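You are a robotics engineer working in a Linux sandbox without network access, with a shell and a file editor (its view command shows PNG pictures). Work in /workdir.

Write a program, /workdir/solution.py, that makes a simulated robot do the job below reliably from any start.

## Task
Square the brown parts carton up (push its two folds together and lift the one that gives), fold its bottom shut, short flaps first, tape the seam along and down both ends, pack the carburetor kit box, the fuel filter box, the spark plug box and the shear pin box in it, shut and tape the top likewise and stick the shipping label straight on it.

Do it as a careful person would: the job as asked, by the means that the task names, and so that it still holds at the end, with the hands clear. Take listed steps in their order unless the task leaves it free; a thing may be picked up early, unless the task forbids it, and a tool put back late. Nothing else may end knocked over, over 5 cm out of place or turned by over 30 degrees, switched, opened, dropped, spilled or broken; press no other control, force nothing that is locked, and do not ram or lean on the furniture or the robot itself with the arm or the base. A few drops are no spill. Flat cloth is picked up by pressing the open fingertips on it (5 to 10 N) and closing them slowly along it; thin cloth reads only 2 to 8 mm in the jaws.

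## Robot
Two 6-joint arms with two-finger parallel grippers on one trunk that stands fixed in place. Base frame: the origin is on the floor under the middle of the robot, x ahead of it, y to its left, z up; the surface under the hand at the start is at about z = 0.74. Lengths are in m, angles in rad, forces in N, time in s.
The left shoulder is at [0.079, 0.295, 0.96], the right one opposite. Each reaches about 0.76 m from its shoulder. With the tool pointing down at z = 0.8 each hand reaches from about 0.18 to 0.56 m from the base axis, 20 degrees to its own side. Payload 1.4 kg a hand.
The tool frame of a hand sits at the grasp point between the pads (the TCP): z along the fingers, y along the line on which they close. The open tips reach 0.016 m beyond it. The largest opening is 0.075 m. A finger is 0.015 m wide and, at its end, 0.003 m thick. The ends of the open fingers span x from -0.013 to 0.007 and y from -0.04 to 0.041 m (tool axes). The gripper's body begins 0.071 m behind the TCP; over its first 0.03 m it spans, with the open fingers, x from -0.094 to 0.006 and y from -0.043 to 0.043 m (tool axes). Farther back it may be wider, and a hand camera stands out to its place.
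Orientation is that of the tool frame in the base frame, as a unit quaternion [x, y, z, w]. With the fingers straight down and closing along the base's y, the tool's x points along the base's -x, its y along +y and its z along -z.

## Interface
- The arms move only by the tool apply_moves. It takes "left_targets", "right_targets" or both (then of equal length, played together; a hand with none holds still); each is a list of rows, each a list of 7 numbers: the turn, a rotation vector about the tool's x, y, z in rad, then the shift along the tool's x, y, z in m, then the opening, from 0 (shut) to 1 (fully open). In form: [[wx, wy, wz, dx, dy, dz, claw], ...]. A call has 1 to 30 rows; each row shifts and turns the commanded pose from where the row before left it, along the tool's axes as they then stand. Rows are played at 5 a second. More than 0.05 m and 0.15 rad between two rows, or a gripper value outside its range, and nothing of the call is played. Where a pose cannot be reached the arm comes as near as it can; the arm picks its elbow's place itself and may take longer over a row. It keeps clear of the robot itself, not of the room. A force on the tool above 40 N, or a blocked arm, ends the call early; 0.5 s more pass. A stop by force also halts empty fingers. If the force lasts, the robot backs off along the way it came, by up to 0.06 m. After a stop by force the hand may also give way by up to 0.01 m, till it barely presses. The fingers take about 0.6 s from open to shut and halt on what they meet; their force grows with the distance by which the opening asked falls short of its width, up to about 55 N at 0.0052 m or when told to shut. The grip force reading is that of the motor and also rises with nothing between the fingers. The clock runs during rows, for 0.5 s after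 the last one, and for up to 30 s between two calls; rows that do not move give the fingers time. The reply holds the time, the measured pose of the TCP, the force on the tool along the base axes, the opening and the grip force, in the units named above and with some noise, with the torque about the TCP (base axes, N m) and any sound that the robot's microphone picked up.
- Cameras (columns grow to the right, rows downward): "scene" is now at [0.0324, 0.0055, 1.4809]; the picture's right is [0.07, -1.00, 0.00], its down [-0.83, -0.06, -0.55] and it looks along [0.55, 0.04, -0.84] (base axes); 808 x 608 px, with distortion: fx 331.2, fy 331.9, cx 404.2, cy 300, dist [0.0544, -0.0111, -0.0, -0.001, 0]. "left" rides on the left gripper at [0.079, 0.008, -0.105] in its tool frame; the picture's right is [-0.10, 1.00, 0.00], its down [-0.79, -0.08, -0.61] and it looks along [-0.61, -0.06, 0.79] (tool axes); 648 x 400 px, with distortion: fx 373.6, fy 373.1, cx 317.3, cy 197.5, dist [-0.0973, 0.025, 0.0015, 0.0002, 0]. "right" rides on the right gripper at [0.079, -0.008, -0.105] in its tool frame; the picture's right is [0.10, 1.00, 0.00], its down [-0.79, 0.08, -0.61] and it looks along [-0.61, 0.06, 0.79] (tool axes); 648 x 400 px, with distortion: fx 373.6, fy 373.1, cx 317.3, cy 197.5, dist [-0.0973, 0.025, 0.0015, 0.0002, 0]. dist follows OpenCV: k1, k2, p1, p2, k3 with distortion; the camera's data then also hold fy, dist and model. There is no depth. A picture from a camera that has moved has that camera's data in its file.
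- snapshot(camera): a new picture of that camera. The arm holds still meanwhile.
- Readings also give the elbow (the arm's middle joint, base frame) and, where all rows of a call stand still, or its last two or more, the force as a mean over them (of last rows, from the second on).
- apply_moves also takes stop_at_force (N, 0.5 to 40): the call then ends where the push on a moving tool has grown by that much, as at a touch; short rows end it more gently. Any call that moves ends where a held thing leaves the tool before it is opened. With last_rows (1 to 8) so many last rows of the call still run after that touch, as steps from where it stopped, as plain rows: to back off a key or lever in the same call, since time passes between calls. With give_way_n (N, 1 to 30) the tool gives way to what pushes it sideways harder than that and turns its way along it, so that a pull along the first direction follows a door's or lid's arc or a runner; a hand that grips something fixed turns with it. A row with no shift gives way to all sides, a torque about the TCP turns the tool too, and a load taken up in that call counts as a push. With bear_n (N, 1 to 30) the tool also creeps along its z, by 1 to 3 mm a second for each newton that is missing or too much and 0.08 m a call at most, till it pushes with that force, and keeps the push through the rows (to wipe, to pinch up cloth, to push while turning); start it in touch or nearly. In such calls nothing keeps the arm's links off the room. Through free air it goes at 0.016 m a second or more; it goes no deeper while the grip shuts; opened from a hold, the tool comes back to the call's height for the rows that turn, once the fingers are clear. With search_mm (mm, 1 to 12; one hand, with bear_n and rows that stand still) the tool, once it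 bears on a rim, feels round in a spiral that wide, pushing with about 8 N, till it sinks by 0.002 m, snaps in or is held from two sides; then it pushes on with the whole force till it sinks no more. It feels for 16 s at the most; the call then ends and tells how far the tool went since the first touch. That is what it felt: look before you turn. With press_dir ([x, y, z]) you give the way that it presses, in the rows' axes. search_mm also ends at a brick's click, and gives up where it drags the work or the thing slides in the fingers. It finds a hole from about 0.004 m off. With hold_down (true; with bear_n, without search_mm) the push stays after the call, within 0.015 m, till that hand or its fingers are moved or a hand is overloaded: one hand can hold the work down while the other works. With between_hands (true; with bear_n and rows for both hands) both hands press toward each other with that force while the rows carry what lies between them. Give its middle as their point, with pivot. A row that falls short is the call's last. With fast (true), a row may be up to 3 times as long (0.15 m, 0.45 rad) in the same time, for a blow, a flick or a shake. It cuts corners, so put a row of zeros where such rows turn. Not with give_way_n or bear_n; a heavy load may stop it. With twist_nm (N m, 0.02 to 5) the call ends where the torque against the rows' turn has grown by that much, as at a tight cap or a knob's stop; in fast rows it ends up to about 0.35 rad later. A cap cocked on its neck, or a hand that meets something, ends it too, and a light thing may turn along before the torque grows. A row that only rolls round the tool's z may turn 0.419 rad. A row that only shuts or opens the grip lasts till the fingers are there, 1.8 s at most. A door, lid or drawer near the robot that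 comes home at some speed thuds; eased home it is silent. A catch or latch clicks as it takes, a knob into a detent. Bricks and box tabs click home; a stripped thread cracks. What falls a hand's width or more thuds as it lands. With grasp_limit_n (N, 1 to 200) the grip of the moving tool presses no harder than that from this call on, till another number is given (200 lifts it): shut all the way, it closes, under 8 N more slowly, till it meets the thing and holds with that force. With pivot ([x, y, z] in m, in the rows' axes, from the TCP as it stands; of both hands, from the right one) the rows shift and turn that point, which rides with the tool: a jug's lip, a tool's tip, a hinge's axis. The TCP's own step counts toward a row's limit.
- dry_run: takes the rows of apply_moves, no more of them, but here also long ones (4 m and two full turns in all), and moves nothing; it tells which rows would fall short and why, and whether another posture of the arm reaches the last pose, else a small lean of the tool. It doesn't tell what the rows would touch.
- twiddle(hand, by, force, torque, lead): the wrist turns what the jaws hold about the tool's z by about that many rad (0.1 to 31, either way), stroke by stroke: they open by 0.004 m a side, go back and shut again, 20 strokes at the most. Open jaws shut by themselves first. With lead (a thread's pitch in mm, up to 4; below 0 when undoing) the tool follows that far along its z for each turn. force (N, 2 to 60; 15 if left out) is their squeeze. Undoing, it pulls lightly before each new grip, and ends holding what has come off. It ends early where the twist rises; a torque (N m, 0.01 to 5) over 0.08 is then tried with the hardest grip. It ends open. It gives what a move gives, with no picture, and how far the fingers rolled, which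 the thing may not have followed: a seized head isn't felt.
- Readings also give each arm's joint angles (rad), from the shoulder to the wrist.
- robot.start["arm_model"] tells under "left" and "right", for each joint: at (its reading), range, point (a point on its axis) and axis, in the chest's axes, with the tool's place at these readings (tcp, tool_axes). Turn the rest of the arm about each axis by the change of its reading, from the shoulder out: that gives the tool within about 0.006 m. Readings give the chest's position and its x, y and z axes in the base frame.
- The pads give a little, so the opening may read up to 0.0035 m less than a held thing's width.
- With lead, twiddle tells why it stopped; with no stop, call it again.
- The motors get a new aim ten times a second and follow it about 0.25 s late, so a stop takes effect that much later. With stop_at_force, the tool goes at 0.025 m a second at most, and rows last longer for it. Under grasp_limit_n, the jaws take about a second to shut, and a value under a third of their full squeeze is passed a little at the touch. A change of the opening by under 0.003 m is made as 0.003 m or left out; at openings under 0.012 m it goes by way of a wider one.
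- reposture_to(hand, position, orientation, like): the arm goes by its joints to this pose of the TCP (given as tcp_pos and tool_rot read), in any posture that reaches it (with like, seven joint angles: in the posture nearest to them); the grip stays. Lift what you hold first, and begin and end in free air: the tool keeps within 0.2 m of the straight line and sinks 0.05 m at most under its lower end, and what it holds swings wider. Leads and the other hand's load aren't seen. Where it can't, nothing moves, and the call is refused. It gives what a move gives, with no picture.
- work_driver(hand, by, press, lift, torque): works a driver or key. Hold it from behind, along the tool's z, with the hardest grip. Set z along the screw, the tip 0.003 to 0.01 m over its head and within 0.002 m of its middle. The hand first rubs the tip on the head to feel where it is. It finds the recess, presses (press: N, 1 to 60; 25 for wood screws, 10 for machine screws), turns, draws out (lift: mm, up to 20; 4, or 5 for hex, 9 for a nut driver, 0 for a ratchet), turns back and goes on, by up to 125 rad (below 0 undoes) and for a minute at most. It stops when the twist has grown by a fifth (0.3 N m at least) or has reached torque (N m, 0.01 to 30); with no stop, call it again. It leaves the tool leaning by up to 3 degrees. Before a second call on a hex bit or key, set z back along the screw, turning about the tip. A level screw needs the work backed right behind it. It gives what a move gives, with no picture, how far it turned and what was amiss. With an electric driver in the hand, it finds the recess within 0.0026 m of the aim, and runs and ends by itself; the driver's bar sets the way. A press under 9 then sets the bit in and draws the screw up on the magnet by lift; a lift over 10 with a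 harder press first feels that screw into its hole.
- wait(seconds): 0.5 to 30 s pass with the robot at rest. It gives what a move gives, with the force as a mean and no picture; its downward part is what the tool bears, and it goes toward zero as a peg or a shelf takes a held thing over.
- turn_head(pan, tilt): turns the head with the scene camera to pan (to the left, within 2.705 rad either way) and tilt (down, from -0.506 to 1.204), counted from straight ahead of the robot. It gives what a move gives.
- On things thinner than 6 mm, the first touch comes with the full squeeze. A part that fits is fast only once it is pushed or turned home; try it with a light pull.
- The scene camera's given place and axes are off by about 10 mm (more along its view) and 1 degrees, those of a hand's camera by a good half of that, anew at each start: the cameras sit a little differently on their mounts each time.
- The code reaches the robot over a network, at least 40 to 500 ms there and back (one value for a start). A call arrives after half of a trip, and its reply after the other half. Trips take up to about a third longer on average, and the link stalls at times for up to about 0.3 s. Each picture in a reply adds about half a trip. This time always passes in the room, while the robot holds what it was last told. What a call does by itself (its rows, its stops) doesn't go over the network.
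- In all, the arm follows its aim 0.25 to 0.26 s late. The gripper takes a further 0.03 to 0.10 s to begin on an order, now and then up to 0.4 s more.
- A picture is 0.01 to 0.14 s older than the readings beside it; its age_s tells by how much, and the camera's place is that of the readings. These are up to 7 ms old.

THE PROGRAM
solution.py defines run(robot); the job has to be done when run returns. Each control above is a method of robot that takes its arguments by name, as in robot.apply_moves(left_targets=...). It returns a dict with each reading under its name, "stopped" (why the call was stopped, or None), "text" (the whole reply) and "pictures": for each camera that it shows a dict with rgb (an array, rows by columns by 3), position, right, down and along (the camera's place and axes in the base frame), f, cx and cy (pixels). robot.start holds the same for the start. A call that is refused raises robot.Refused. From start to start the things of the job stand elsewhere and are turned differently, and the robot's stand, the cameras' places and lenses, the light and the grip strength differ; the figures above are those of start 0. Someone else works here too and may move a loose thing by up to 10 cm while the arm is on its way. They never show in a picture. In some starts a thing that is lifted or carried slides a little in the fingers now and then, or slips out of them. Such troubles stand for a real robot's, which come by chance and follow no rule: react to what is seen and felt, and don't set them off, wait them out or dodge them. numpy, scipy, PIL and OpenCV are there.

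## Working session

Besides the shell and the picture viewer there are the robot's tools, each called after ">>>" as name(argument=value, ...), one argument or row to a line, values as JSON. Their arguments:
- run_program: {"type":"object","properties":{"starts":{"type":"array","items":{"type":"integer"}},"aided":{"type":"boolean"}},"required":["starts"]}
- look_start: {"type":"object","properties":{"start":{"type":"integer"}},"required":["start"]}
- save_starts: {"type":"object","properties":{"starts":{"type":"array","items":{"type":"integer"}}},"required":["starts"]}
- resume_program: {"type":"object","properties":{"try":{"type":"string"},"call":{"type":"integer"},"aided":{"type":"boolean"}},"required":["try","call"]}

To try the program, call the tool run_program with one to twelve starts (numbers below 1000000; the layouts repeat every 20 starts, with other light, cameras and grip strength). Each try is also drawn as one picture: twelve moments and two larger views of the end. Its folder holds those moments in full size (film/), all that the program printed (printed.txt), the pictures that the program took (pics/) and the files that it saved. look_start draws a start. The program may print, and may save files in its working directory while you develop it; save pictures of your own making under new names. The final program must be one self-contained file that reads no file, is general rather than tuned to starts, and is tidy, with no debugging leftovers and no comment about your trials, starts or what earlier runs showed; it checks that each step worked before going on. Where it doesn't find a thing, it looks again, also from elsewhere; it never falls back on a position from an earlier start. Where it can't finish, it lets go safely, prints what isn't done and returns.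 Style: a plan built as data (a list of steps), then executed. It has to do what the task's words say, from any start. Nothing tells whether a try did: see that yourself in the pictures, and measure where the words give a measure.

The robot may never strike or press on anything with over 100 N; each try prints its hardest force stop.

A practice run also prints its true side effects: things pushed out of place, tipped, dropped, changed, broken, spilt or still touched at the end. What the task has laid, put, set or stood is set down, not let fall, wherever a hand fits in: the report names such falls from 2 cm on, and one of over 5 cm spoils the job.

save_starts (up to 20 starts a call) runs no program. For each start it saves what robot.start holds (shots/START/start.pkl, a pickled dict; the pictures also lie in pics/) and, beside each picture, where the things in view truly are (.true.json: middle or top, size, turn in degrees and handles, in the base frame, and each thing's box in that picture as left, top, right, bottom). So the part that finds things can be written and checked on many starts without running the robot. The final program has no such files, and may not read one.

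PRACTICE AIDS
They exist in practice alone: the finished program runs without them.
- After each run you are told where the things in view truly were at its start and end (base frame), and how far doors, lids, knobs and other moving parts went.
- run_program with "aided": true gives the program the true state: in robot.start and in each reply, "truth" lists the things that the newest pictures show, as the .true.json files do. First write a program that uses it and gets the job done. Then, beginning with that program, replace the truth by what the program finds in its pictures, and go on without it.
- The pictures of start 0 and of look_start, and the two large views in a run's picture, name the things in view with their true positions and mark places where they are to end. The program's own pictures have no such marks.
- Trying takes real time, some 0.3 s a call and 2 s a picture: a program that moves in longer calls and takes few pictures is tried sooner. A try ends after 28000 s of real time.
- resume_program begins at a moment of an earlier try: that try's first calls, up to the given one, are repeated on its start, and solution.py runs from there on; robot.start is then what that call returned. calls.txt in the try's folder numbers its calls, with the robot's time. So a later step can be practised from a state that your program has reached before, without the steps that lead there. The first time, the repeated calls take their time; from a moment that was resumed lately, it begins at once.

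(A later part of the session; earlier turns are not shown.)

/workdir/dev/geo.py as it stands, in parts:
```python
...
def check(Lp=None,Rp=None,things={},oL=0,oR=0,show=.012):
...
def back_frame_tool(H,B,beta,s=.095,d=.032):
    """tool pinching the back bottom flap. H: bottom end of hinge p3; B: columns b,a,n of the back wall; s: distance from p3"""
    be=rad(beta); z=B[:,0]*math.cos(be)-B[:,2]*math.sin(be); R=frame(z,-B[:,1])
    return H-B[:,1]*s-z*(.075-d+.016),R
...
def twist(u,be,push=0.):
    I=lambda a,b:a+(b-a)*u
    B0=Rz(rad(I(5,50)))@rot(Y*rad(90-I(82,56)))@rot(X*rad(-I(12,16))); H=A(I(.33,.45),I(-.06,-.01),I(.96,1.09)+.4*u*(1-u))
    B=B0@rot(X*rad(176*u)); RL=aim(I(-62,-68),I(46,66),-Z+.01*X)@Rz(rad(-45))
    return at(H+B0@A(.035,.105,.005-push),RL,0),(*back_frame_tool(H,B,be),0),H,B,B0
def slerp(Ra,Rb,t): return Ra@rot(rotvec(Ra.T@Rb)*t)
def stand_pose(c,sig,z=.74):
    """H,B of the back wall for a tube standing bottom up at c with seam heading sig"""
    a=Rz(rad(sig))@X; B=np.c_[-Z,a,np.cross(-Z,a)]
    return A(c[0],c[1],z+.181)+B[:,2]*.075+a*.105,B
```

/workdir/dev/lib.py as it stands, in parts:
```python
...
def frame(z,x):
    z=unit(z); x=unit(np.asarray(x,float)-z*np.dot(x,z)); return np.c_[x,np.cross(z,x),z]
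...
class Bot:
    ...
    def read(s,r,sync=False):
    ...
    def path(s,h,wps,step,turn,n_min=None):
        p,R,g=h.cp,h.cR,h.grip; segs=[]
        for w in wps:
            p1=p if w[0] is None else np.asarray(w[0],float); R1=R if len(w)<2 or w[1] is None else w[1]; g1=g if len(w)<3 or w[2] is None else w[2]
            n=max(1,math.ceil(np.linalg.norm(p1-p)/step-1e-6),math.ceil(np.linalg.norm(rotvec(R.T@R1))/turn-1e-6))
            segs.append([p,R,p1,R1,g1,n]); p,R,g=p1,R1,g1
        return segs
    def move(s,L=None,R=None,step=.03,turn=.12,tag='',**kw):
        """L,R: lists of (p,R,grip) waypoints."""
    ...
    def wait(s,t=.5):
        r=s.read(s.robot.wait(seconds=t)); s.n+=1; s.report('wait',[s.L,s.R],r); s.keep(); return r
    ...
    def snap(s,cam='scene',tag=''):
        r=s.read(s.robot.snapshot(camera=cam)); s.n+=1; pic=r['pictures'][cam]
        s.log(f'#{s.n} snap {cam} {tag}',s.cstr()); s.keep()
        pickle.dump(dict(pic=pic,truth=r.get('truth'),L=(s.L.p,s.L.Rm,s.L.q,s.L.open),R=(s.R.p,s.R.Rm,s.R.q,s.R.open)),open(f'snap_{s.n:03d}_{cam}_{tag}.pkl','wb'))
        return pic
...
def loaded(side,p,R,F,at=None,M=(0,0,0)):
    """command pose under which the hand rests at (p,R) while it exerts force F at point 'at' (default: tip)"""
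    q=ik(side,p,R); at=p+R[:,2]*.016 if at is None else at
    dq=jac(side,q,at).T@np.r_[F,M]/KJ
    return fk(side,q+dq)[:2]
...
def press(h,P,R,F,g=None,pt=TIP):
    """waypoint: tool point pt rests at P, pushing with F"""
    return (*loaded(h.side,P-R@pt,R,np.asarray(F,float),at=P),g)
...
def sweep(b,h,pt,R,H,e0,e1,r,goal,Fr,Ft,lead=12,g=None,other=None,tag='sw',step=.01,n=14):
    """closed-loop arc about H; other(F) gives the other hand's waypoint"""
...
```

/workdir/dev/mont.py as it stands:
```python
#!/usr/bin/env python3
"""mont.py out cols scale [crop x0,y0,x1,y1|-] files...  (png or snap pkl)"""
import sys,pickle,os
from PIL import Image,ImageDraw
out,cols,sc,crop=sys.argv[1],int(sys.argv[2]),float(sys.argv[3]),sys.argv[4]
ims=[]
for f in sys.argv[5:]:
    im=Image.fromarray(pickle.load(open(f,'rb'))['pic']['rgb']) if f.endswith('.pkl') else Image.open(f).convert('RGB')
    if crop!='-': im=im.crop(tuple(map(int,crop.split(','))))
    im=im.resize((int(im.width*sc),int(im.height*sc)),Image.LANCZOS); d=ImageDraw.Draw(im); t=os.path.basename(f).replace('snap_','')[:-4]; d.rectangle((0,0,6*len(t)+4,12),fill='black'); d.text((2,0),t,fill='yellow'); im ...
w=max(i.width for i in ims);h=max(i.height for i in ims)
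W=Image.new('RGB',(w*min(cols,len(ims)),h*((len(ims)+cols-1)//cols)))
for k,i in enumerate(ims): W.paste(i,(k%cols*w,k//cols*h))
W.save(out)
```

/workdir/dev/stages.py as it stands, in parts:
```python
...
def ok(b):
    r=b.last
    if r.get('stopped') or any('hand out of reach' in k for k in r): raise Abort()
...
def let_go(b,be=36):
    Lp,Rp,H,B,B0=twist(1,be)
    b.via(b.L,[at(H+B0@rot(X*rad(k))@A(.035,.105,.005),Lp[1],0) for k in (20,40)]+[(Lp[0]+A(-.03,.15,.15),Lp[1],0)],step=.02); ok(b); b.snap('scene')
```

View /workdir/pics/a.png

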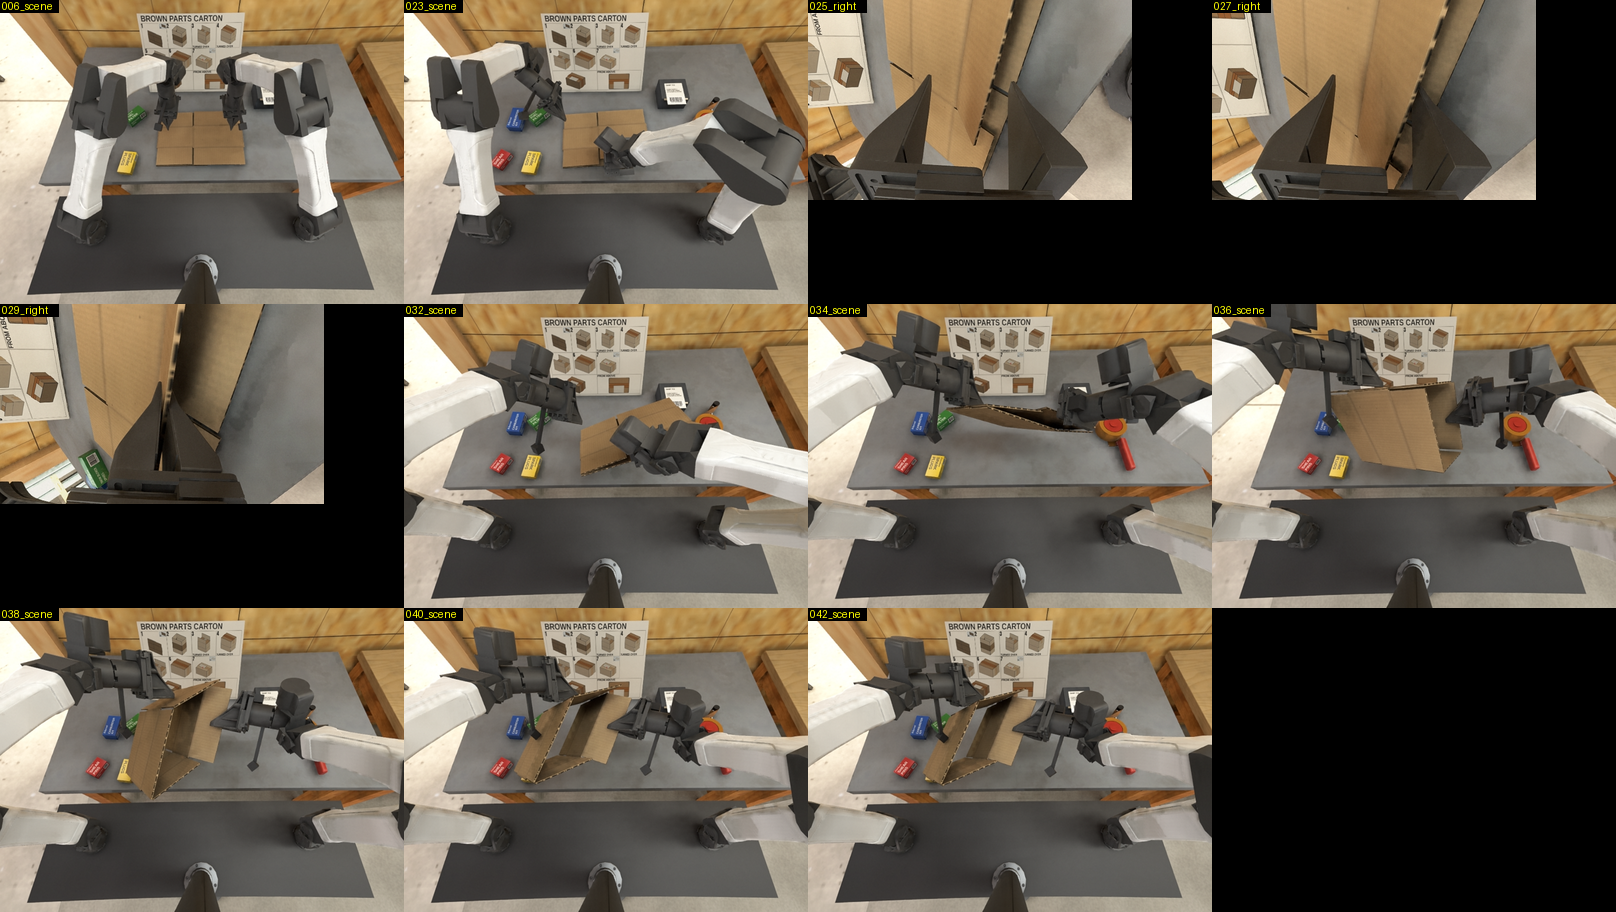

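```bash
cd /workdir; cat >> dev/stages.py <<'E'
def stand(b,be=25):
    L,R=b.L,b.R
    Lp,Rp,H,B,B0=twist(1,36); H1,B1=stand_pose((.40,.0),-35,.77)
    b.via(R,[(*back_frame_tool(H+(H1-H)*t,slerp(B,B1,t),36+(be-36)*t),0) for t in (.25,.5,.75,1)]); ok(b); b.snap('scene')
    H1,B1=stand_pose((.40,.0),-35,.735)
    b.via(R,[(*back_frame_tool(H1,B1,be),0)],step=.01); ok(b); b.snap('scene')
E
cat > solution.py <<'E'
import sys; sys.path.insert(0,'/workdir/dev')
from stages import *
def run(robot):
    b=Bot(robot)
    try:
        let_go(b); b.wait(5); b.snap('scene'); stand(b)
    except Abort: b.snap('scene')
E
tail -3 runs/033_start8/calls.txt | cut -c1-150
```

```text
34 48.8 s snapshot
35 50.1 s apply_moves
36 50.1 s snapshot
```

>>> resume_program(
  try="033_start8",
  call=36,
  aided=true,
)

```text
start 8: the program ran to its end; ended at 54 s after 2 calls; force stops 0; side effects: parcel back bottom is still touched; picture: runs/034_start8/film.png
truly, at the start (base frame, m): brown parts carton middle [0.43, 0.015, 0.742], turned -90.0 degrees; carburetor kit box middle [0.516, 0.378, 0.757], turned -5.0 degrees; brown parts carton inside top [0.383, 0.015, 0.818], turned -90.0 degrees; fuel filter box middle [0.53, 0.284, 0.761], turned -42.0 degrees; spark plug box middle [0.313, 0.286, 0.753], turned 172.0 degrees; shear pin box middle [0.327, 0.404, 0.755], turned -26.0 degrees; shipping label middle [0.6, -0.305, 0.815], turned -90.0 degrees; brown parts carton back bottom flap middle [0.339, -0.135, 0.751], turned to 0.0 degrees (shut 90.0, open 0.0); brown parts carton front bottom flap middle [0.339, 0.015, 0.742], turned to 0.0 degrees (shut 90.0, open 0.0); brown parts carton left bottom flap middle [0.343, 0.045, 0.748], turned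 to 0.0 degrees (shut 90.0, open 0.0); brown parts carton back wall middle [0.43, -0.135, 0.751], turned to 178.0 degrees (shut 90.0, open 0.0); brown parts carton left wall middle [0.43, 0.045, 0.748], turned to 2.0 degrees (shut 90.0, open 0.0); brown parts carton left top flap middle [0.517, 0.045, 0.748], turned to 0.0 degrees (shut 90.0, open 0.0); brown parts carton back top flap middle [0.521, -0.135, 0.751], turned to 0.0 degrees (shut 90.0, open 0.0); brown parts carton front top flap middle [0.521, 0.015, 0.742], turned to 0.0 degrees (shut 90.0, open 0.0)
truly, at the end (base frame, m): brown parts carton middle [0.385, 0.174, 1.096], turned 155.0 degrees; carburetor kit box middle [0.516, 0.378, 0.757], turned -5.0 degrees; brown parts carton inside top [0.354, 0.093, 1.071], turned 155.0 degrees; fuel filter box middle [0.53, 0.284, 0.761], turned -42.0 degrees; spark plug box middle [0.313, 0.286, 0.753], turned 172.0 degrees; shear pin box middle [0.327, 0.404, 0.755], turned -26.0 degrees; shipping label middle [0.6, -0.305, 0.815], turned -90.0 degrees; brown parts carton back bottom flap middle [0.346, -0.005, 1.03], turned to -36.5 degrees (shut 90.0, open 0.0); brown parts carton front bottom flap middle [0.34, 0.12, 1.155], turned to 0.0 degrees (shut 90.0, open 0.0); brown parts carton back wall middle [0.389, 0.061, 0.993], turned to 81.8 degrees (shut 90.0, open 0.0); brown parts carton left bottom flap middle [0.437, 0.022, 1.13], turned to 0.1 degrees (shut 90.0, open 0.0); brown parts carton right bottom flap middle [0.252, 0.109, 1.071], turned to 0.1 degrees (shut 90.0, open 0.0); brown parts carton front top flap middle [0.429, 0.229, 1.038], turned to 1.2 degrees (shut 90.0, open 0.0); brown parts carton left wall middle [0.48, 0.074, 1.075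], turned to 98.2 degrees (shut 90.0, open 0.0); brown parts carton right wall middle [0.294, 0.161, 1.015], turned to 98.2 degrees (shut 90.0, open 0.0); brown parts carton back top flap middle [0.434, 0.115, 0.935], turned to -1.1 degrees (shut 90.0, open 0.0)
truly, parts that move: brown parts carton back bottom flap turns from 90 (shut) to 0 (open) degrees: 0 at the start, -65.1 to 0.2 on the way, -36.5 at the end; brown parts carton front bottom flap turns from 90 (shut) to 0 (open) degrees: 0 at the start, 0 to 0 on the way, 0 at the end; brown parts carton left bottom flap turns from 90 (shut) to 0 (open) degrees: 0 at the start, 0 to 0.1 on the way, 0.1 at the end; brown parts carton back wall turns from 90 (shut) to 0 (open) degrees: 178 at the start, 45 to 178 on the way, 81.8 at the end; brown parts carton left wall turns from 90 (shut) to 0 (open) degrees: 2 at the start, 2 to 135 on the way, 98.2 at the end; brown parts carton left top flap turns from 90 (shut) to 0 (open) degrees: 0 at the start, -1.4 to 0 on the way, -1.1 at the end; brown parts carton back top flap turns from 90 (shut) to 0 (open) degrees: 0 at the start, -1.6 to 0 on the way, -1.1 at the end; brown parts carton front top flap turns from 90 (shut) to 0 (open) degrees: 0 at the start, 0 to 1.9 on the way, 1.2 at the end
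```

```bash
cd /workdir; cat > dev/see <<'E'
#!/bin/bash
# see [loglines] [cols] [scale] : tail of the last log, montage of the pictures taken after the resume
D=$(/workdir/dev/last); grep -v felt $D/log.txt | cut -c1-190 | tail -${1:-20}
N=$(grep -c ' snap ' $D/log.txt); [ -n "$4" ] && N=$4
python3 /workdir/dev/mont.py /workdir/pics/a.png ${2:-4} ${3:-0.5} - $(ls $D/pics/*.png | sort -V | tail -$N)
E
chmod +x dev/see; dev/see
```

```text
resumed /workdir/runs/033_start8/state.pkl 50.1 50.1 0.0006
#1  L 353,217,1194 e7,-14,-13 F-4,-3,-5 o0  left hand out of reach, approached as far as the arm can: row 15 (row 15: joint 4 at its end (1 is at the shoulder); short by 0.02 m and 0.0 rad) 
#2 snap scene  C[385,174,1096]y155t136 bbf-36 lw98 rw98
```

View /workdir/pics/a.png

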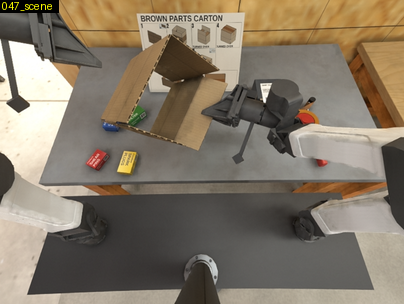

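```bash
cd /workdir; cat > solution.py <<'E'
import sys; sys.path.insert(0,'/workdir/dev')
from stages import *
def run(robot):
    b=Bot(robot)
    try:
        b.go(b.L,A(.30,.28,1.08),aim(-50,45,-X),0); stand(b,34)
    except Abort: b.snap('scene')
E
tail -2 runs/034_start8/calls.txt | cut -c1-150
```

```text
37 53.8 s apply_moves
38 53.8 s snapshot
```

>>> resume_program(
  try="034_start8",
  call=38,
  aided=true,
)

```text
start 8: the program ran to its end; ended at 60 s after 5 calls; force stops 0; side effects: parcel back bottom is still touched; picture: runs/035_start8/film.png
truly, at the start (base frame, m): brown parts carton middle [0.43, 0.015, 0.742], turned -90.0 degrees; carburetor kit box middle [0.516, 0.378, 0.757], turned -5.0 degrees; brown parts carton inside top [0.383, 0.015, 0.818], turned -90.0 degrees; fuel filter box middle [0.53, 0.284, 0.761], turned -42.0 degrees; spark plug box middle [0.313, 0.286, 0.753], turned 172.0 degrees; shear pin box middle [0.327, 0.404, 0.755], turned -26.0 degrees; shipping label middle [0.6, -0.305, 0.815], turned -90.0 degrees; brown parts carton back bottom flap middle [0.339, -0.135, 0.751], turned to 0.0 degrees (shut 90.0, open 0.0); brown parts carton front bottom flap middle [0.339, 0.015, 0.742], turned to 0.0 degrees (shut 90.0, open 0.0); brown parts carton left bottom flap middle [0.343, 0.045, 0.748], turned to 0.0 degrees (shut 90.0, open 0.0); brown parts carton back wall middle [0.43, -0.135, 0.751], turned to 178.0 degrees (shut 90.0, open 0.0); brown parts carton left wall middle [0.43, 0.045, 0.748], turned to 2.0 degrees (shut 90.0, open 0.0); brown parts carton left top flap middle [0.517, 0.045, 0.748], turned to 0.0 degrees (shut 90.0, open 0.0); brown parts carton back top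 flap middle [0.521, -0.135, 0.751], turned to 0.0 degrees (shut 90.0, open 0.0); brown parts carton front top flap middle [0.521, 0.015, 0.742], turned to 0.0 degrees (shut 90.0, open 0.0)
truly, at the end (base frame, m): brown parts carton middle [0.447, 0.056, 0.869], turned 147.0 degrees; carburetor kit box middle [0.516, 0.378, 0.757], turned -5.0 degrees; brown parts carton inside top [0.406, -0.009, 0.916], turned 147.0 degrees; fuel filter box middle [0.53, 0.284, 0.761], turned -42.0 degrees; spark plug box middle [0.313, 0.286, 0.753], turned 172.0 degrees; shear pin box middle [0.327, 0.404, 0.755], turned -26.0 degrees; shipping label middle [0.6, -0.305, 0.815], turned -90.0 degrees; brown parts carton back bottom flap middle [0.348, -0.089, 0.954], turned to -33.7 degrees (shut 90.0, open 0.0); brown parts carton back wall middle [0.36, -0.071, 0.869], turned to 92.1 degrees (shut 90.0, open 0.0); brown parts carton right bottom flap middle [0.313, 0.05, 0.956], turned to 0.1 degrees (shut 90.0, open 0.0); brown parts carton left bottom flap middle [0.493, -0.065, 0.956], turned to 0.1 degrees (shut 90.0, open 0.0); brown parts carton right wall middle [0.313, 0.05, 0.869], turned to 87.9 degrees (shut 90.0, open 0.0); brown parts carton left wall middle [0.493, -0.065, 0.869], turned to 87.9 degrees (shut 90.0, open 0.0); brown parts carton front bottom flap middle [0.447, 0.056, 0.96], turned to 0.0 degrees (shut 90.0, open 0.0); brown parts carton back top flap middle [0.359, -0.072, 0.778], turned to -1.5 degrees (shut 90.0, open 0.0); brown parts carton right top flap middle [0.314, 0.05, 0.782], turned to 0.8 degrees (shut 90.0, open 0.0)
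truly, parts that move: brown parts carton back bottom flap turns from 90 (shut) to 0 (open) degrees: 0 at the start, -38.7 to 0 on the way, -33.7 at the end; brown parts carton front bottom flap turns from 90 (shut) to 0 (open) degrees: 0 at the start, 0 to 0 on the way, 0 at the end; brown parts carton left bottom flap turns from 90 (shut) to 0 (open) degrees: 0 at the start, 0 to 0.1 on the way, 0.1 at the end; brown parts carton back wall turns from 90 (shut) to 0 (open) degrees: 178 at the start, 45 to 178 on the way, 92.1 at the end; brown parts carton left wall turns from 90 (shut) to 0 (open) degrees: 2 at the start, 2 to 135 on the way, 87.9 at the end; brown parts carton left top flap turns from 90 (shut) to 0 (open) degrees: 0 at the start, -1.1 to 0 on the way, -1.1 at the end; brown parts carton back top flap turns from 90 (shut) to 0 (open) degrees: 0 at the start, -1.5 to 0 on the way, -1.5 at the end; brown parts carton front top flap turns from 90 (shut) to 0 (open) degrees: 0 at the start, 0 to 1.2 on the way, 1.2 at the end
```

```bash
cd /workdir; dev/see 20 2 .8
```

```text
resumed /workdir/runs/034_start8/state.pkl 53.8 53.8 0.0006
#1  L 301,276,1081 e1,-4,1 F2,1,3 o0   | C[385,174,1097]y155t136 bbf-36 lw98 rw98
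#2  R 342,-97,994 e-4,-3,-5 F-5,-1,-3 o3   | C[438,50,883]y147t87 bbf-36 lw88 rw88
#3 snap scene  C[438,50,883]y147t87 bbf-35 lw88 rw88
#4  R 347,-94,971 e0,0,6 F-1,0,4 o3   | C[447,56,869]y147t90 bbf-34 lw88 rw88
#5 snap scene  C[447,56,869]y147t90 bbf-34 lw88 rw88
```

View /workdir/pics/a.png

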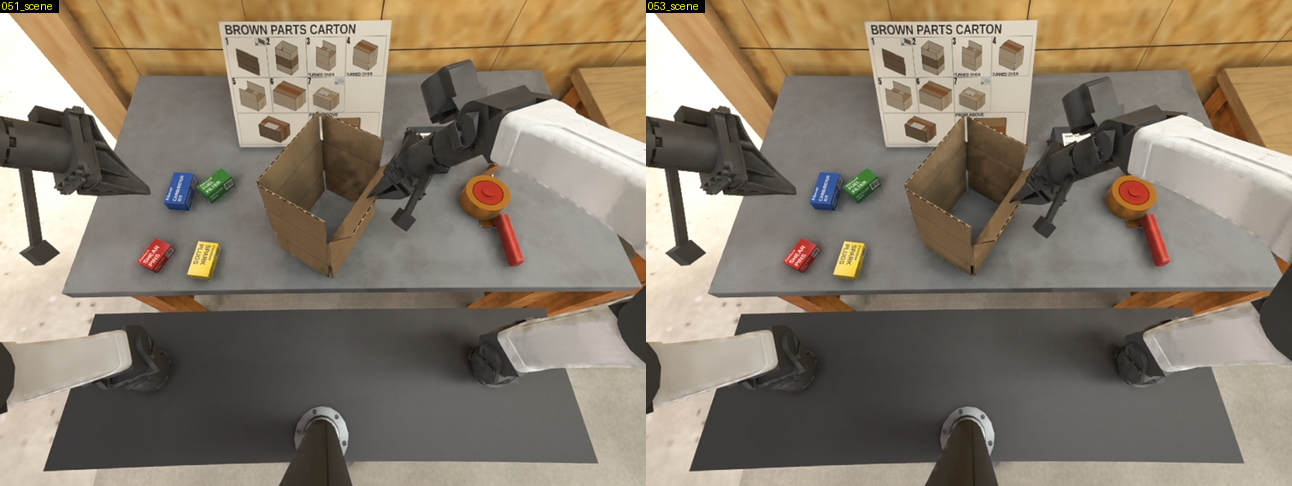

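```bash
cd /workdir
cat >> dev/stages.py <<'E'
def sframe(b):
    """standing carton from truth: centre of the walls, seam direction s (to far right), n (to far left)"""
    t=b.truth['carton']; f=A(*t['centre']); s=Rz(rad(t['yaw']))@X; s*=np.sign(s[0]); n=np.cross(Z,s)
    c=(f+A(*b.truth['carton back wall']['centre']))/2
    return c,s,n
E
cat > solution.py <<'E'
import sys; sys.path.insert(0,'/workdir/dev')
from stages import *
def run(robot):
    b=Bot(robot); L,R=b.L,b.R
    try:
        c,s,n=sframe(b); H=c-s*.105+Z*.049+n*.015
        RL=frame(-Z*math.cos(.45)+s*math.sin(.45),-s); RV=frame(-Z+s*.05,-s)
        b.via(R,[press(R,tip(R),R.Rm,(0,0,-4),0)])
        b.via(L,[at(H-s*.05+Z*.1,RL,0),at(H-s*.03+Z*.055,RL,0),at(H+Z*.055,RL,0)]); ok(b)
        sweep(b,L,TIP,RL,H,Z,s,.055,70,0,5,lead=20,g=0,n=6); b.snap('scene')
        for goal in (100,125,150,175):
            sweep(b,L,TIP,RV,H,Z,s,.055,goal,0,5,lead=20,g=0,n=4); b.snap('left')
            b.via(L,[at(H+s*.055+Z*.0,RV),at(H+s*.045+Z*.06,RL)],step=.02); ok(b); b.snap('scene')
            b.via(L,[at(H+s*.055+Z*.0,RV)],step=.02); ok(b)
    except Abort: b.snap('scene')
E
python3 - <<'E'
import sys; sys.path.insert(0,'/workdir/dev')
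from stages import *
c=A(.404,-.008,.869); s=Rz(rad(-33))@X; n=np.cross(Z,s); H=c-s*.105+Z*.049+n*.015
RL=frame(-Z*math.cos(.45)+s*math.sin(.45),-s); RV=frame(-Z+s*.05,-s)
H1,B1=stand_pose(c,-33); Rp=back_frame_tool(H1,B1,34)
for w in (at(H-s*.05+Z*.1,RL,0),at(H+Z*.055,RL,0),at(H+s*.055+Z*.02,RV),at(H+s*.045+Z*.06,RL),at(H+s*.02-Z*.055,RV)): print(check(w,Rp))
E
```

```text
L m0.46 pl203 tb110 | R m0.89 pl217 tb110 | LR149
L m0.65 pl195 tb110 | R m0.89 pl217 tb110 | LR123
L m0.11 pl222 tb110 | R m0.89 pl217 tb110 | LR85
L m0.61 pl211 tb110 | R m0.89 pl217 tb110 | LR102
L m0.50 pl159 tb110 | R m0.89 pl217 tb110 | LR68
```

>>> resume_program(
  try="035_start8",
  call=43,
  aided=true,
)

```text
start 8: the program ran to its end; ended at 97 s after 38 calls; force stops 0; side effects: parcel back bottom is still touched; parcel right bottom is still touched; picture: runs/036_start8/film.png
truly, at the start (base frame, m): brown parts carton middle [0.43, 0.015, 0.742], turned -90.0 degrees; carburetor kit box middle [0.516, 0.378, 0.757], turned -5.0 degrees; brown parts carton inside top [0.383, 0.015, 0.818], turned -90.0 degrees; fuel filter box middle [0.53, 0.284, 0.761], turned -42.0 degrees; spark plug box middle [0.313, 0.286, 0.753], turned 172.0 degrees; shear pin box middle [0.327, 0.404, 0.755], turned -26.0 degrees; shipping label middle [0.6, -0.305, 0.815], turned -90.0 degrees; brown parts carton back bottom flap middle [0.339, -0.135, 0.751], turned to 0.0 degrees (shut 90.0, open 0.0); brown parts carton front bottom flap middle [0.339, 0.015, 0.742], turned to 0.0 degrees (shut 90.0, open 0.0); brown parts carton left bottom flap middle [0.343, 0.045, 0.748], turned to 0.0 degrees (shut 90.0, open 0.0); brown parts carton back wall middle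 [0.43, -0.135, 0.751], turned to 178.0 degrees (shut 90.0, open 0.0); brown parts carton left wall middle [0.43, 0.045, 0.748], turned to 2.0 degrees (shut 90.0, open 0.0); brown parts carton left top flap middle [0.517, 0.045, 0.748], turned to 0.0 degrees (shut 90.0, open 0.0); brown parts carton back top flap middle [0.521, -0.135, 0.751], turned to 0.0 degrees (shut 90.0, open 0.0); brown parts carton front top flap middle [0.521, 0.015, 0.742], turned to 0.0 degrees (shut 90.0, open 0.0)
truly, at the end (base frame, m): brown parts carton middle [0.492, 0.005, 0.869], turned 147.0 degrees; brown parts carton inside top [0.451, -0.059, 0.916], turned 147.0 degrees; fuel filter box middle [0.53, 0.284, 0.761], turned -42.0 degrees; spark plug box middle [0.313, 0.286, 0.753], turned 172.0 degrees; shipping label middle [0.6, -0.305, 0.815], turned -90.0 degrees; brown parts carton back bottom flap middle [0.348, -0.09, 0.954], turned to -33.8 degrees (shut 90.0, open 0.0); brown parts carton right bottom flap middle [0.349, 0.003, 0.947], turned to 42.0 degrees (shut 90.0, open 0.0); brown parts carton right wall middle [0.337, 0.025, 0.869], turned to 62.0 degrees (shut 90.0, open 0.0); brown parts carton back wall middle [0.36, -0.072, 0.869], turned to 118.0 degrees (shut 90.0, open 0.0); brown parts carton front bottom flap middle [0.493, 0.006, 0.96], turned to -1.4 degrees (shut 90.0, open 0.0); brown parts carton right top flap middle [0.337, 0.025, 0.782], turned to 0.8 degrees (shut 90.0, open 0.0); brown parts carton left bottom flap middle [0.516, -0.091, 0.956], turned to 0.1 degrees (shut 90.0, open 0.0); brown parts carton back top flap middle [0.36, -0.072, 0.778], turned to -0.9 degrees (shut 90.0, open 0.0); brown parts carton left wall middle [0.516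, -0.091, 0.869], turned to 62.0 degrees (shut 90.0, open 0.0); brown parts carton front top flap middle [0.493, 0.006, 0.778], turned to -0.4 degrees (shut 90.0, open 0.0); brown parts carton left top flap middle [0.516, -0.092, 0.782], turned to -1.1 degrees (shut 90.0, open 0.0)
truly, parts that move: brown parts carton back bottom flap turns from 90 (shut) to 0 (open) degrees: 0 at the start, -38.7 to 0 on the way, -33.8 at the end; brown parts carton front bottom flap turns from 90 (shut) to 0 (open) degrees: 0 at the start, -1.5 to 0 on the way, -1.4 at the end; brown parts carton left bottom flap turns from 90 (shut) to 0 (open) degrees: 0 at the start, 0 to 0.1 on the way, 0.1 at the end; brown parts carton back wall turns from 90 (shut) to 0 (open) degrees: 178 at the start, 45 to 178 on the way, 118 at the end; brown parts carton left wall turns from 90 (shut) to 0 (open) degrees: 2 at the start, 2 to 135 on the way, 62 at the end; brown parts carton left top flap turns from 90 (shut) to 0 (open) degrees: 0 at the start, -1.1 to 0 on the way, -1.1 at the end; brown parts carton back top flap turns from 90 (shut) to 0 (open) degrees: 0 at the start, -1.5 to 0 on the way, -0.9 at the end; brown parts carton front top flap turns from 90 (shut) to 0 (open) degrees: 0 at the start, -0.4 to 1.2 on the way, -0.4 at the end
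```

```bash
cd /workdir; dev/see 50 4 .55
```

```text
resumed /workdir/runs/035_start8/state.pkl 60.4 60.4 0.0006
#1  R 347,-95,970 e9,8,16 F-4,0,2 o3   | C[447,56,869]y147t90 bbf-34 lw88 rw88
#2  L 316,64,990 e-2,-2,2 F-5,4,-4 o0   | C[460,46,869]y147t90 bbf-34 lw82 rbf2.3 rw82
#3 sw L 349,40,995 e-9,1,0 F-4,3,0 o0   | C[493,5,869]y147t90 bbf-34 lw61 rbf3.8 rw61
#4 sw L 365,33,973 e-2,-1,10 F-4,2,2 o0   | C[502,-14,869]y147t90 bbf-34 lw54 rbf8.5 rw54
#5 sw L 368,34,954 e3,-3,14 F-2,2,3 o0   | C[506,-28,869]y147t90 bbf-34 lw48 rbf8.2 rw48
#6 snap scene  C[506,-28,869]y147t90 bbf-34 lw48 rbf8.2 rw48
#7 sw L 373,24,940 e-1,-6,18 F-8,6,0 o0   | C[506,-29,869]y147t90 bbf-34 lw48 rbf37 rw48
#8 sw L 374,22,934 e8,-13,24 F3,-2,9 o0   | C[506,-29,869]y147t90 bbf-34 lw48 rbf41 rw48
#9 sw L 373,22,933 e9,-14,26 F-3,1,7 o0   | C[506,-29,869]y147t90 bbf-34 lw48 rbf41 rw48
#10 sw L 373,23,933 e10,-15,28 F-2,2,7 o0   | C[506,-29,869]y147t90 bbf-34 lw48 rbf41 rw48
#11 snap left  C[506,-29,869]y147t90 bbf-34 lw48 rbf41 rw48
#12  L 357,39,992 e1,-2,-1 F2,-2,1 o0   | C[482,21,869]y147t90 bbf-34 lw69 rbf20 rw69
#13 snap scene  C[482,21,869]y147t90 bbf-34 lw69 rbf20 rw69
#14  L 368,30,951 e-1,-3,17 F-1,0,4 o0   | C[493,4,869]y147t90 bbf-34 lw61 rbf41 rw61
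#15 sw L 369,32,941 e-4,1,23 F0,0,6 o0   | C[497,-2,869]y147t90 bbf-34 lw58 rbf44 rw58
#16 sw L 367,34,934 e1,-1,25 F5,-4,11 o0   | C[497,-4,869]y147t90 bbf-34 lw58 rbf47 rw58
#17 sw L 366,34,933 e6,-6,33 F3,-2,14 o0   | C[497,-4,869]y147t90 bbf-34 lw58 rbf46 rw58
#18 sw L 365,34,933 e8,-7,36 F-2,3,10 o0   | C[497,-4,869]y147t90 bbf-34 lw58 rbf46 rw58
#19 snap left  C[497,-4,869]y147t90 bbf-34 lw58 rbf46 rw58
#20  L 358,39,992 e3,-3,-1 F6,-5,3 o0   | C[479,25,869]y147t90 bbf-34 lw71 rbf24 rw71
#21 snap scene  C[479,25,869]y147t90 bbf-34 lw71 rbf24 rw71
#22  L 368,32,947 e-1,-1,13 F-9,7,1 o0   | C[493,4,869]y147t90 bbf-34 lw61 rbf42 rw61
#23 sw L 366,35,936 e-4,3,21 F0,0,6 o0   | C[496,-2,869]y147t90 bbf-34 lw59 rbf46 rw59
#24 sw L 365,36,933 e2,-2,29 F-4,4,7 o0   | C[496,-2,869]y147t90 bbf-34 lw59 rbf47 rw59
#25 sw L 365,36,933 e6,-5,34 F3,-2,14 o0   | C[496,-2,869]y147t90 bbf-34 lw59 rbf46 rw59
#26 sw L 365,36,933 e8,-6,36 F1,-2,13 o0   | C[496,-2,869]y147t90 bbf-34 lw59 rbf46 rw59
#27 snap left  C[496,-2,869]y147t90 bbf-34 lw59 rbf46 rw59
#28  L 357,38,993 e2,-3,0 F4,-3,2 o0   | C[479,26,869]y147t90 bbf-34 lw71 rbf25 rw71
#29 snap scene  C[479,26,869]y147t90 bbf-34 lw71 rbf25 rw71
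#30  L 368,32,948 e-1,-1,14 F-4,2,3 o0   | C[494,3,869]y147t90 bbf-34 lw61 rbf42 rw61
#31 sw L 367,34,937 e-4,2,21 F1,-1,6 o0   | C[497,-3,869]y147t90 bbf-34 lw58 rbf46 rw58
#32 sw L 366,34,934 e3,-3,28 F5,-4,13 o0   | C[497,-4,869]y147t90 bbf-34 lw58 rbf46 rw58
#33 sw L 366,34,933 e7,-6,33 F-6,5,9 o0   | C[497,-4,869]y147t90 bbf-34 lw58 rbf46 rw58
#34 sw L 366,34,933 e9,-8,36 F2,-1,14 o0   | C[497,-4,869]y147t90 bbf-34 lw58 rbf46 rw58
#35 snap left  C[497,-4,869]y147t90 bbf-34 lw58 rbf46 rw58
#36  L 357,37,994 e2,-5,1 F5,-5,3 o0   | C[479,26,869]y147t90 bbf-34 lw71 rbf25 rw71
#37 snap scene  C[479,26,869]y147t90 bbf-34 lw71 rbf25 rw71
#38  L 368,32,949 e-1,-1,15 F-8,6,-1 o0   | C[492,5,869]y147t90 bbf-34 lw62 rbf42 rw62
```

View /workdir/pics/a.png

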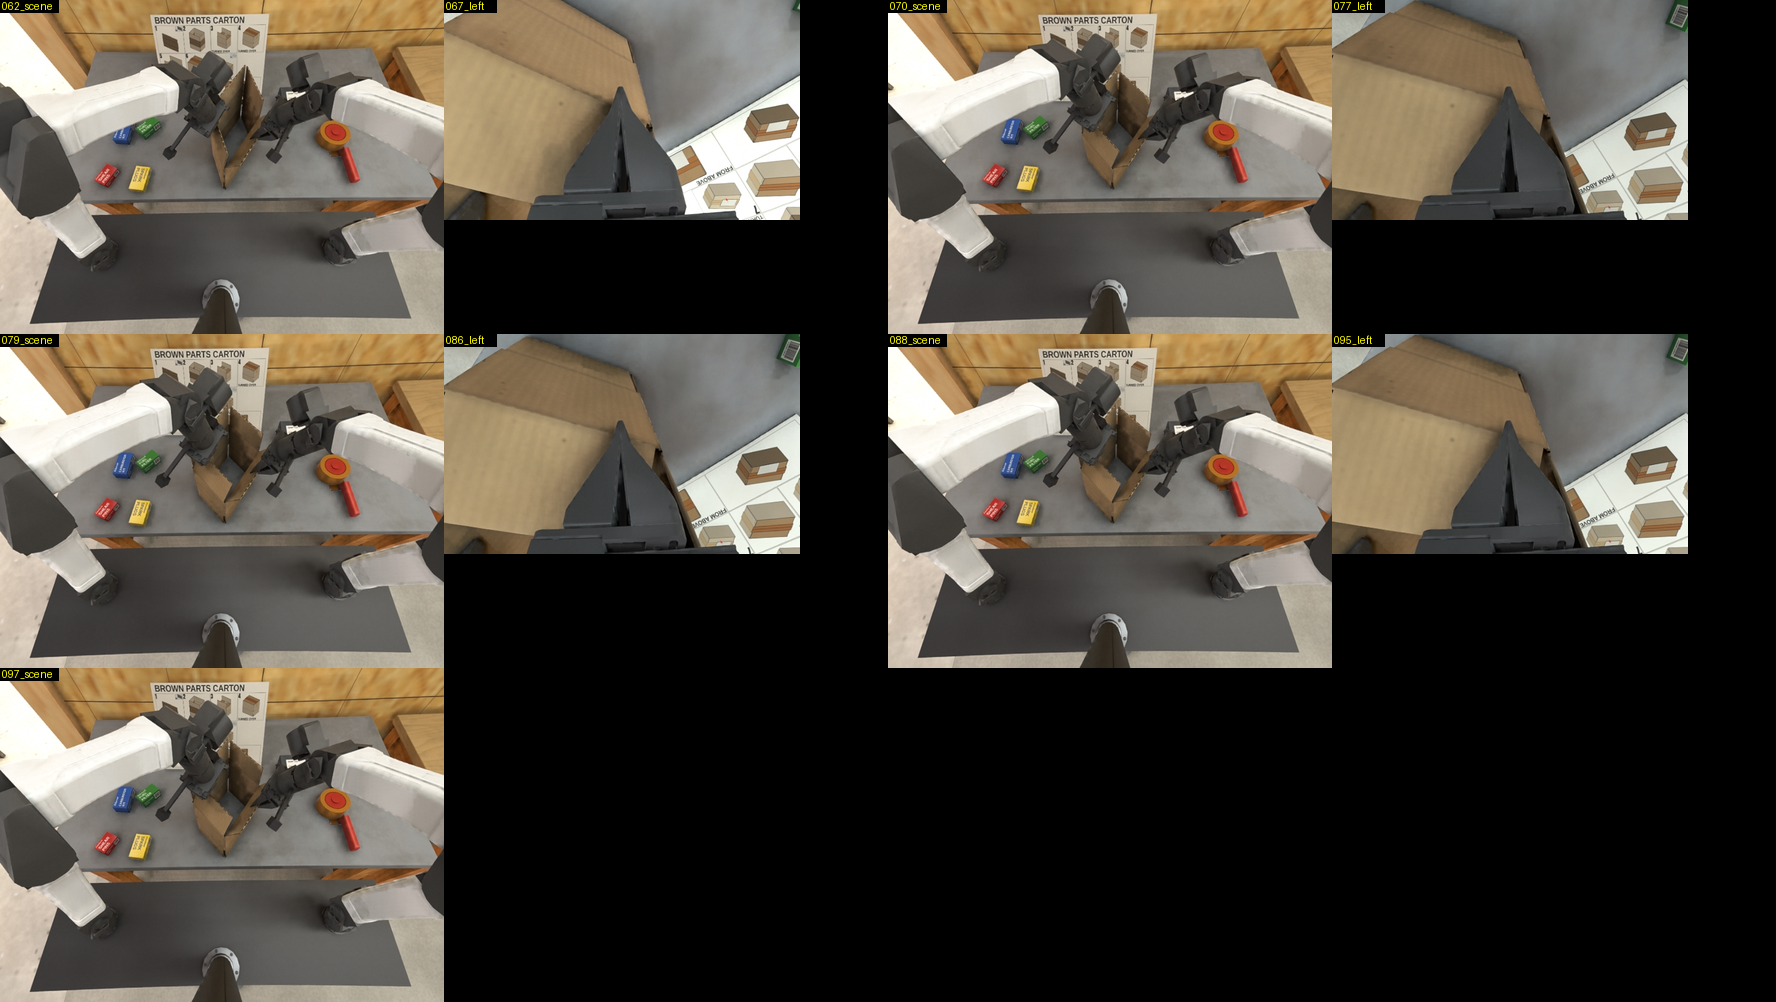

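```bash
cd /workdir; cat >> dev/stages.py <<'E'
def stand2(b,c,sig,be=35):
    L,R=b.L,b.R
    Lp,Rp,H,B,B0=twist(1,36); H1,B1=stand_pose(c,sig,.775)
    b.via(R,[(*back_frame_tool(H+(H1-H)*t,slerp(B,B1,t),36+(be-36)*t),0) for t in (.25,.5,.75,1)]); ok(b)
    H1,B1=stand_pose(c,sig,.735)
    b.via(R,[(*back_frame_tool(H1,B1,be),0)],step=.01); ok(b)
    H=H1+(R.p-R.cp)
    b.via(R,[(*loaded(-1,*back_frame_tool(H,B1,k),A(0,0,-5)),0) for k in (be,25,15,5)],step=.01); ok(b); b.snap('scene')
    p,Rm=R.p,R.Rm
    b.via(R,[(p,Rm,0),(p,Rm,.8),(p,Rm,.8),(p+Z*.03,Rm@rot(X*0),.8),(p+A(-.01,-.06,.06),aim(40,25,-X),.8)],step=.015); ok(b); b.snap('scene')
def lean(s,t,x): return frame(-Z*math.cos(rad(t))+s*math.sin(rad(t)),x)
def arcs(b,arms,goals,Ft=5,tag='arc'):
    """arms: (hand,H,inward,r,Rfun); goals: list of angle tuples"""
    job={}
    for i,(h,H,s,r,Rf) in enumerate(arms):
        job[h.name[0].upper()]=[press(h,H+r*(Z*math.cos(rad(g[i]))+s*math.sin(rad(g[i]))),Rf(g[i]),Ft*(s*math.cos(rad(g[i]))-Z*math.sin(rad(g[i]))),0) for g in goals]
    b.move(**job,step=.012,tag=tag); ok(b)
E
cat > solution.py <<'E'
import sys; sys.path.insert(0,'/workdir/dev')
from stages import *
def run(robot):
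    b=Bot(robot); L,R=b.L,b.R
    try:
        b.go(b.L,A(.30,.28,1.08),aim(-50,45,-X),0); stand2(b,(.37,-.01),-85)
        c,s,n=sframe(b); s*=-np.sign(s[1]); n=np.cross(Z,s); c=c-n*.02
        HL=c-s*.108+Z*.049; HR=c+s*.108+Z*.049
        f=lambda d:(lambda a:lean(d,np.interp(a,[0,90,150],[35,22,3]),-n))
        arms=[(L,HL,s,.05,f(s)),(R,HR,-s,.05,f(-s))]
        b.move(L=[at(HL-s*.05+Z*.11,f(s)(0),0),at(HL-s*.03+Z*.05,f(s)(0),0)],R=[at(HR+s*.05+Z*.11,f(-s)(0),0),at(HR+s*.03+Z*.05,f(-s)(0),0)]); ok(b)
        arcs(b,arms,[(0,0)],2); arcs(b,arms,[(a,a) for a in (10,20,30,45)]); arcs(b,arms,[(a,a) for a in (60,75,90)]); b.snap('scene')
        for g in (120,145,170):
            arcs(b,arms,[(90+(g-90)*k,90) for k in (.33,.66,1)],7); b.snap('left')
            arcs(b,arms,[(100,90),(80,90),(50,90)],2)
            arcs(b,arms,[(90,90)],4)
        b.snap('scene')
    except Abort: b.snap('scene')
E
python3 - <<'E'
import sys; sys.path.insert(0,'/workdir/dev')
from stages import *
c=A(.37,-.01,.869); s=Rz(rad(-85))@X; n=np.cross(Z,s)
H1,B1=stand_pose(c,-85)
for k in (35,15,5): print(check(None,loaded(-1,*back_frame_tool(H1,B1,k),A(0,0,-5))))
p=back_frame_tool(H1,B1,5); print(check(None,(p[0]+Z*.03,p[1])),check(None,(p[0]+A(-.01,-.06,.06),aim(40,25,-X))))
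c=c-n*.02; HL=c-s*.108+Z*.049; HR=c+s*.108+Z*.049
f=lambda d:(lambda a:lean(d,np.interp(a,[0,90,150],[35,22,3]),-n))
print(check(at(HL-s*.05+Z*.11,f(s)(0),0),at(HR+s*.05+Z*.11,f(-s)(0),0)))
class h: side=1
class k: side=-1
for a,b_ in ((0,0),(45,45),(90,90),(120,90),(170,90)):
    w=lambda h,H,s,g:press(h,H+.05*(Z*math.cos(rad(g))+s*math.sin(rad(g))),f(s)(g),6*(s*math.cos(rad(g))-Z*math.sin(rad(g))),0)
    print(a,check(w(h,HL,s,a),w(k,HR,-s,b_)))
E
```

```text
R m-0.42 pl124 tb110
R m-0.29 pl147 tb110
R m-0.22 pl159 tb110
R m-0.22 pl193 tb110 R m0.44 pl211 tb110
L m0.25 pl246 tb110 | R m0.03 pl266 tb110 | LR311
0 L m0.64 pl219 tb110 | R m0.40 pl229 tb110 | LR172
45 L m0.63 pl204 tb110 | R m0.47 pl213 tb110 | LR121
90 L m0.62 pl182 tb110 | R m0.52 pl195 tb110 | LR112
120 L m0.52 pl170 tb110 | R m0.52 pl195 tb110 | LR110
170 L m0.44 pl158 tb110 | R m0.52 pl195 tb110 | LR115
```

```bash
cd /workdir; sed -i 's/stand2(b,(.37,-.01),-85)/stand2(b,(.37,-.03),-65)/' solution.py; python3 - <<'E'
import sys; sys.path.insert(0,'/workdir/dev')
from stages import *
sg=-65
c=A(.37,-.03,.869); s=Rz(rad(sg))@X; n=np.cross(Z,s)
H1,B1=stand_pose(c,sg)
for k in (35,15,5): print(check(None,loaded(-1,*back_frame_tool(H1,B1,k),A(0,0,-5))))
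p=back_frame_tool(H1,B1,5); print(check(None,(p[0]+Z*.03,p[1])),check(None,(p[0]+A(-.01,-.06,.06),aim(40,25,-X))))
c=c-n*.02; HL=c-s*.108+Z*.049; HR=c+s*.108+Z*.049
f=lambda d:(lambda a:lean(d,np.interp(a,[0,90,150],[35,22,3]),-n))
print(check(at(HL-s*.05+Z*.11,f(s)(0),0),at(HR+s*.05+Z*.1,aim(60,40,-X),0)))
class h: side=1
class k: side=-1
for a,b_ in ((0,0),(45,45),(90,90),(120,90),(170,90)):
    w=lambda h,H,s,g:press(h,H+.05*(Z*math.cos(rad(g))+s*math.sin(rad(g))),f(s)(g) if h.side>0 else aim(np.interp(g,[0,90],[80,90]),np.interp(g,[0,90],[40,28]),-X),6*(s*math.cos(rad(g))-Z*math.sin(rad(g))),0)
    print(a,check(w(h,HL,s,a),w(k,HR,-s,b_)))
E
```

```text
R m0.25 pl128 tb110
R m0.28 pl155 tb110
R m0.29 pl168 tb110
R m0.18 pl199 tb110 R m0.43 pl217 tb110
L m0.55 pl213 tb110 | R m0.55 pl264 tb110 | LR309
0 L m0.98 pl207 tb110 | R m0.53 pl239 tb110 | LR162
45 L m0.86 pl189 tb110 | R m0.53 pl224 tb110 | LR119
90 L m0.75 pl158 tb110 | R m0.58 pl199 tb110 | LR129
120 L m0.58 pl142 tb110 | R m0.58 pl199 tb110 | LR123
170 L m0.44 pl117 tb110 | R m0.58 pl199 tb110 | LR127
```

```bash
cd /workdir; python3 - <<'E'
s=open('solution.py').read()
s=s.replace("arms=[(L,HL,s,.05,f(s)),(R,HR,-s,.05,f(-s))]","fR=lambda g:aim(np.interp(g,[0,90],[80,95]),np.interp(g,[0,90],[40,28]),-X)\n        arms=[(L,HL,s,.05,f(s)),(R,HR,-s,.05,fR)]")
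s=s.replace("R=[at(HR+s*.05+Z*.11,f(-s)(0),0),at(HR+s*.03+Z*.05,f(-s)(0),0)]","R=[at(HR+s*.05+Z*.1,aim(60,40,-X),0),at(HR+s*.035+Z*.05,fR(0),0)]")
open('solution.py','w').write(s)
E
```

```text
(no output)
```

>>> resume_program(
  try="034_start8",
  call=38,
  aided=true,
)

```text
start 8: the program ran to its end; ended at 94 s after 25 calls; force stops 0; side effects: parcel left bottom is still touched; parcel right bottom is still touched; parcel front bottom is still touched; picture: runs/037_start8/film.png
truly, at the start (base frame, m): brown parts carton middle [0.43, 0.015, 0.742], turned -90.0 degrees; carburetor kit box middle [0.516, 0.378, 0.757], turned -5.0 degrees; brown parts carton inside top [0.383, 0.015, 0.818], turned -90.0 degrees; fuel filter box middle [0.53, 0.284, 0.761], turned -42.0 degrees; spark plug box middle [0.313, 0.286, 0.753], turned 172.0 degrees; shear pin box middle [0.327, 0.404, 0.755], turned -26.0 degrees; shipping label middle [0.6, -0.305, 0.815], turned -90.0 degrees; brown parts carton back bottom flap middle [0.339, -0.135, 0.751], turned to 0.0 degrees (shut 90.0, open 0.0); brown parts carton front bottom flap middle [0.339, 0.015, 0.742], turned to 0.0 degrees (shut 90.0, open 0.0); brown parts carton left bottom flap middle [0.343, 0.045, 0.748], turned to 0.0 degrees (shut 90.0, open 0.0); brown parts carton back wall middle [0.43, -0.135, 0.751], turned to 178.0 degrees (shut 90.0, open 0.0); brown parts carton left wall middle [0.43, 0.045, 0.748], turned to 2.0 degrees (shut 90.0, open 0.0); brown parts carton left top flap middle [0.517, 0.045, 0.748], turned to 0.0 degrees (shut 90.0, open 0.0); brown parts carton back top flap middle [0.521, -0.135, 0.751], turned to 0.0 degrees (shut 90.0, open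 0.0); brown parts carton front top flap middle [0.521, 0.015, 0.742], turned to 0.0 degrees (shut 90.0, open 0.0)
truly, at the end (base frame, m): brown parts carton middle [0.435, 0.007, 0.869], turned 115.0 degrees; carburetor kit box middle [0.516, 0.378, 0.757], turned -5.0 degrees; brown parts carton inside top [0.366, -0.026, 0.916], turned 115.0 degrees; fuel filter box middle [0.53, 0.284, 0.761], turned -42.0 degrees; spark plug box middle [0.313, 0.286, 0.753], turned 172.0 degrees; shear pin box middle [0.327, 0.404, 0.755], turned -26.0 degrees; shipping label middle [0.6, -0.305, 0.815], turned -90.0 degrees; brown parts carton right bottom flap middle [0.333, 0.04, 0.904], turned to 112.0 degrees (shut 90.0, open 0.0); brown parts carton left bottom flap middle [0.395, -0.086, 0.922], turned to 84.6 degrees (shut 90.0, open 0.0); brown parts carton right wall middle [0.319, 0.073, 0.869], turned to 88.1 degrees (shut 90.0, open 0.0); brown parts carton left wall middle [0.41, -0.121, 0.869], turned to 88.1 degrees (shut 90.0, open 0.0); brown parts carton back wall middle [0.294, -0.055, 0.869], turned to 91.9 degrees (shut 90.0, open 0.0); brown parts carton back bottom flap middle [0.283, -0.06, 0.958], turned to -18.2 degrees (shut 90.0, open 0.0); brown parts carton front bottom flap middle [0.436, 0.007, 0.96], turned to -1.6 degrees (shut 90.0, open 0.0); brown parts carton right top flap middle [0.319, 0.072, 0.782], turned to 0.8 degrees (shut 90.0, open 0.0); brown parts carton left top flap middle [0.41, -0.121, 0.782], turned to -1.1 degrees (shut 90.0, open 0.0)
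truly, parts that move: brown parts carton back bottom flap turns from 90 (shut) to 0 (open) degrees: 0 at the start, -38.7 to 0 on the way, -18.2 at the end; brown parts carton front bottom flap turns from 90 (shut) to 0 (open) degrees: 0 at the start, -3.7 to 0 on the way, -1.6 at the end; brown parts carton left bottom flap turns from 90 (shut) to 0 (open) degrees: 0 at the start, 0 to 91.3 on the way, 84.6 at the end; brown parts carton back wall turns from 90 (shut) to 0 (open) degrees: 178 at the start, 45 to 178 on the way, 91.9 at the end; brown parts carton left wall turns from 90 (shut) to 0 (open) degrees: 2 at the start, 2 to 135 on the way, 88.1 at the end; brown parts carton left top flap turns from 90 (shut) to 0 (open) degrees: 0 at the start, -1.1 to 0 on the way, -1.1 at the end; brown parts carton back top flap turns from 90 (shut) to 0 (open) degrees: 0 at the start, -2.5 to 0.2 on the way, 0.2 at the end; brown parts carton front top flap turns from 90 (shut) to 0 (open) degrees: 0 at the start, 0 to 1.2 on the way, 1.2 at the end
```

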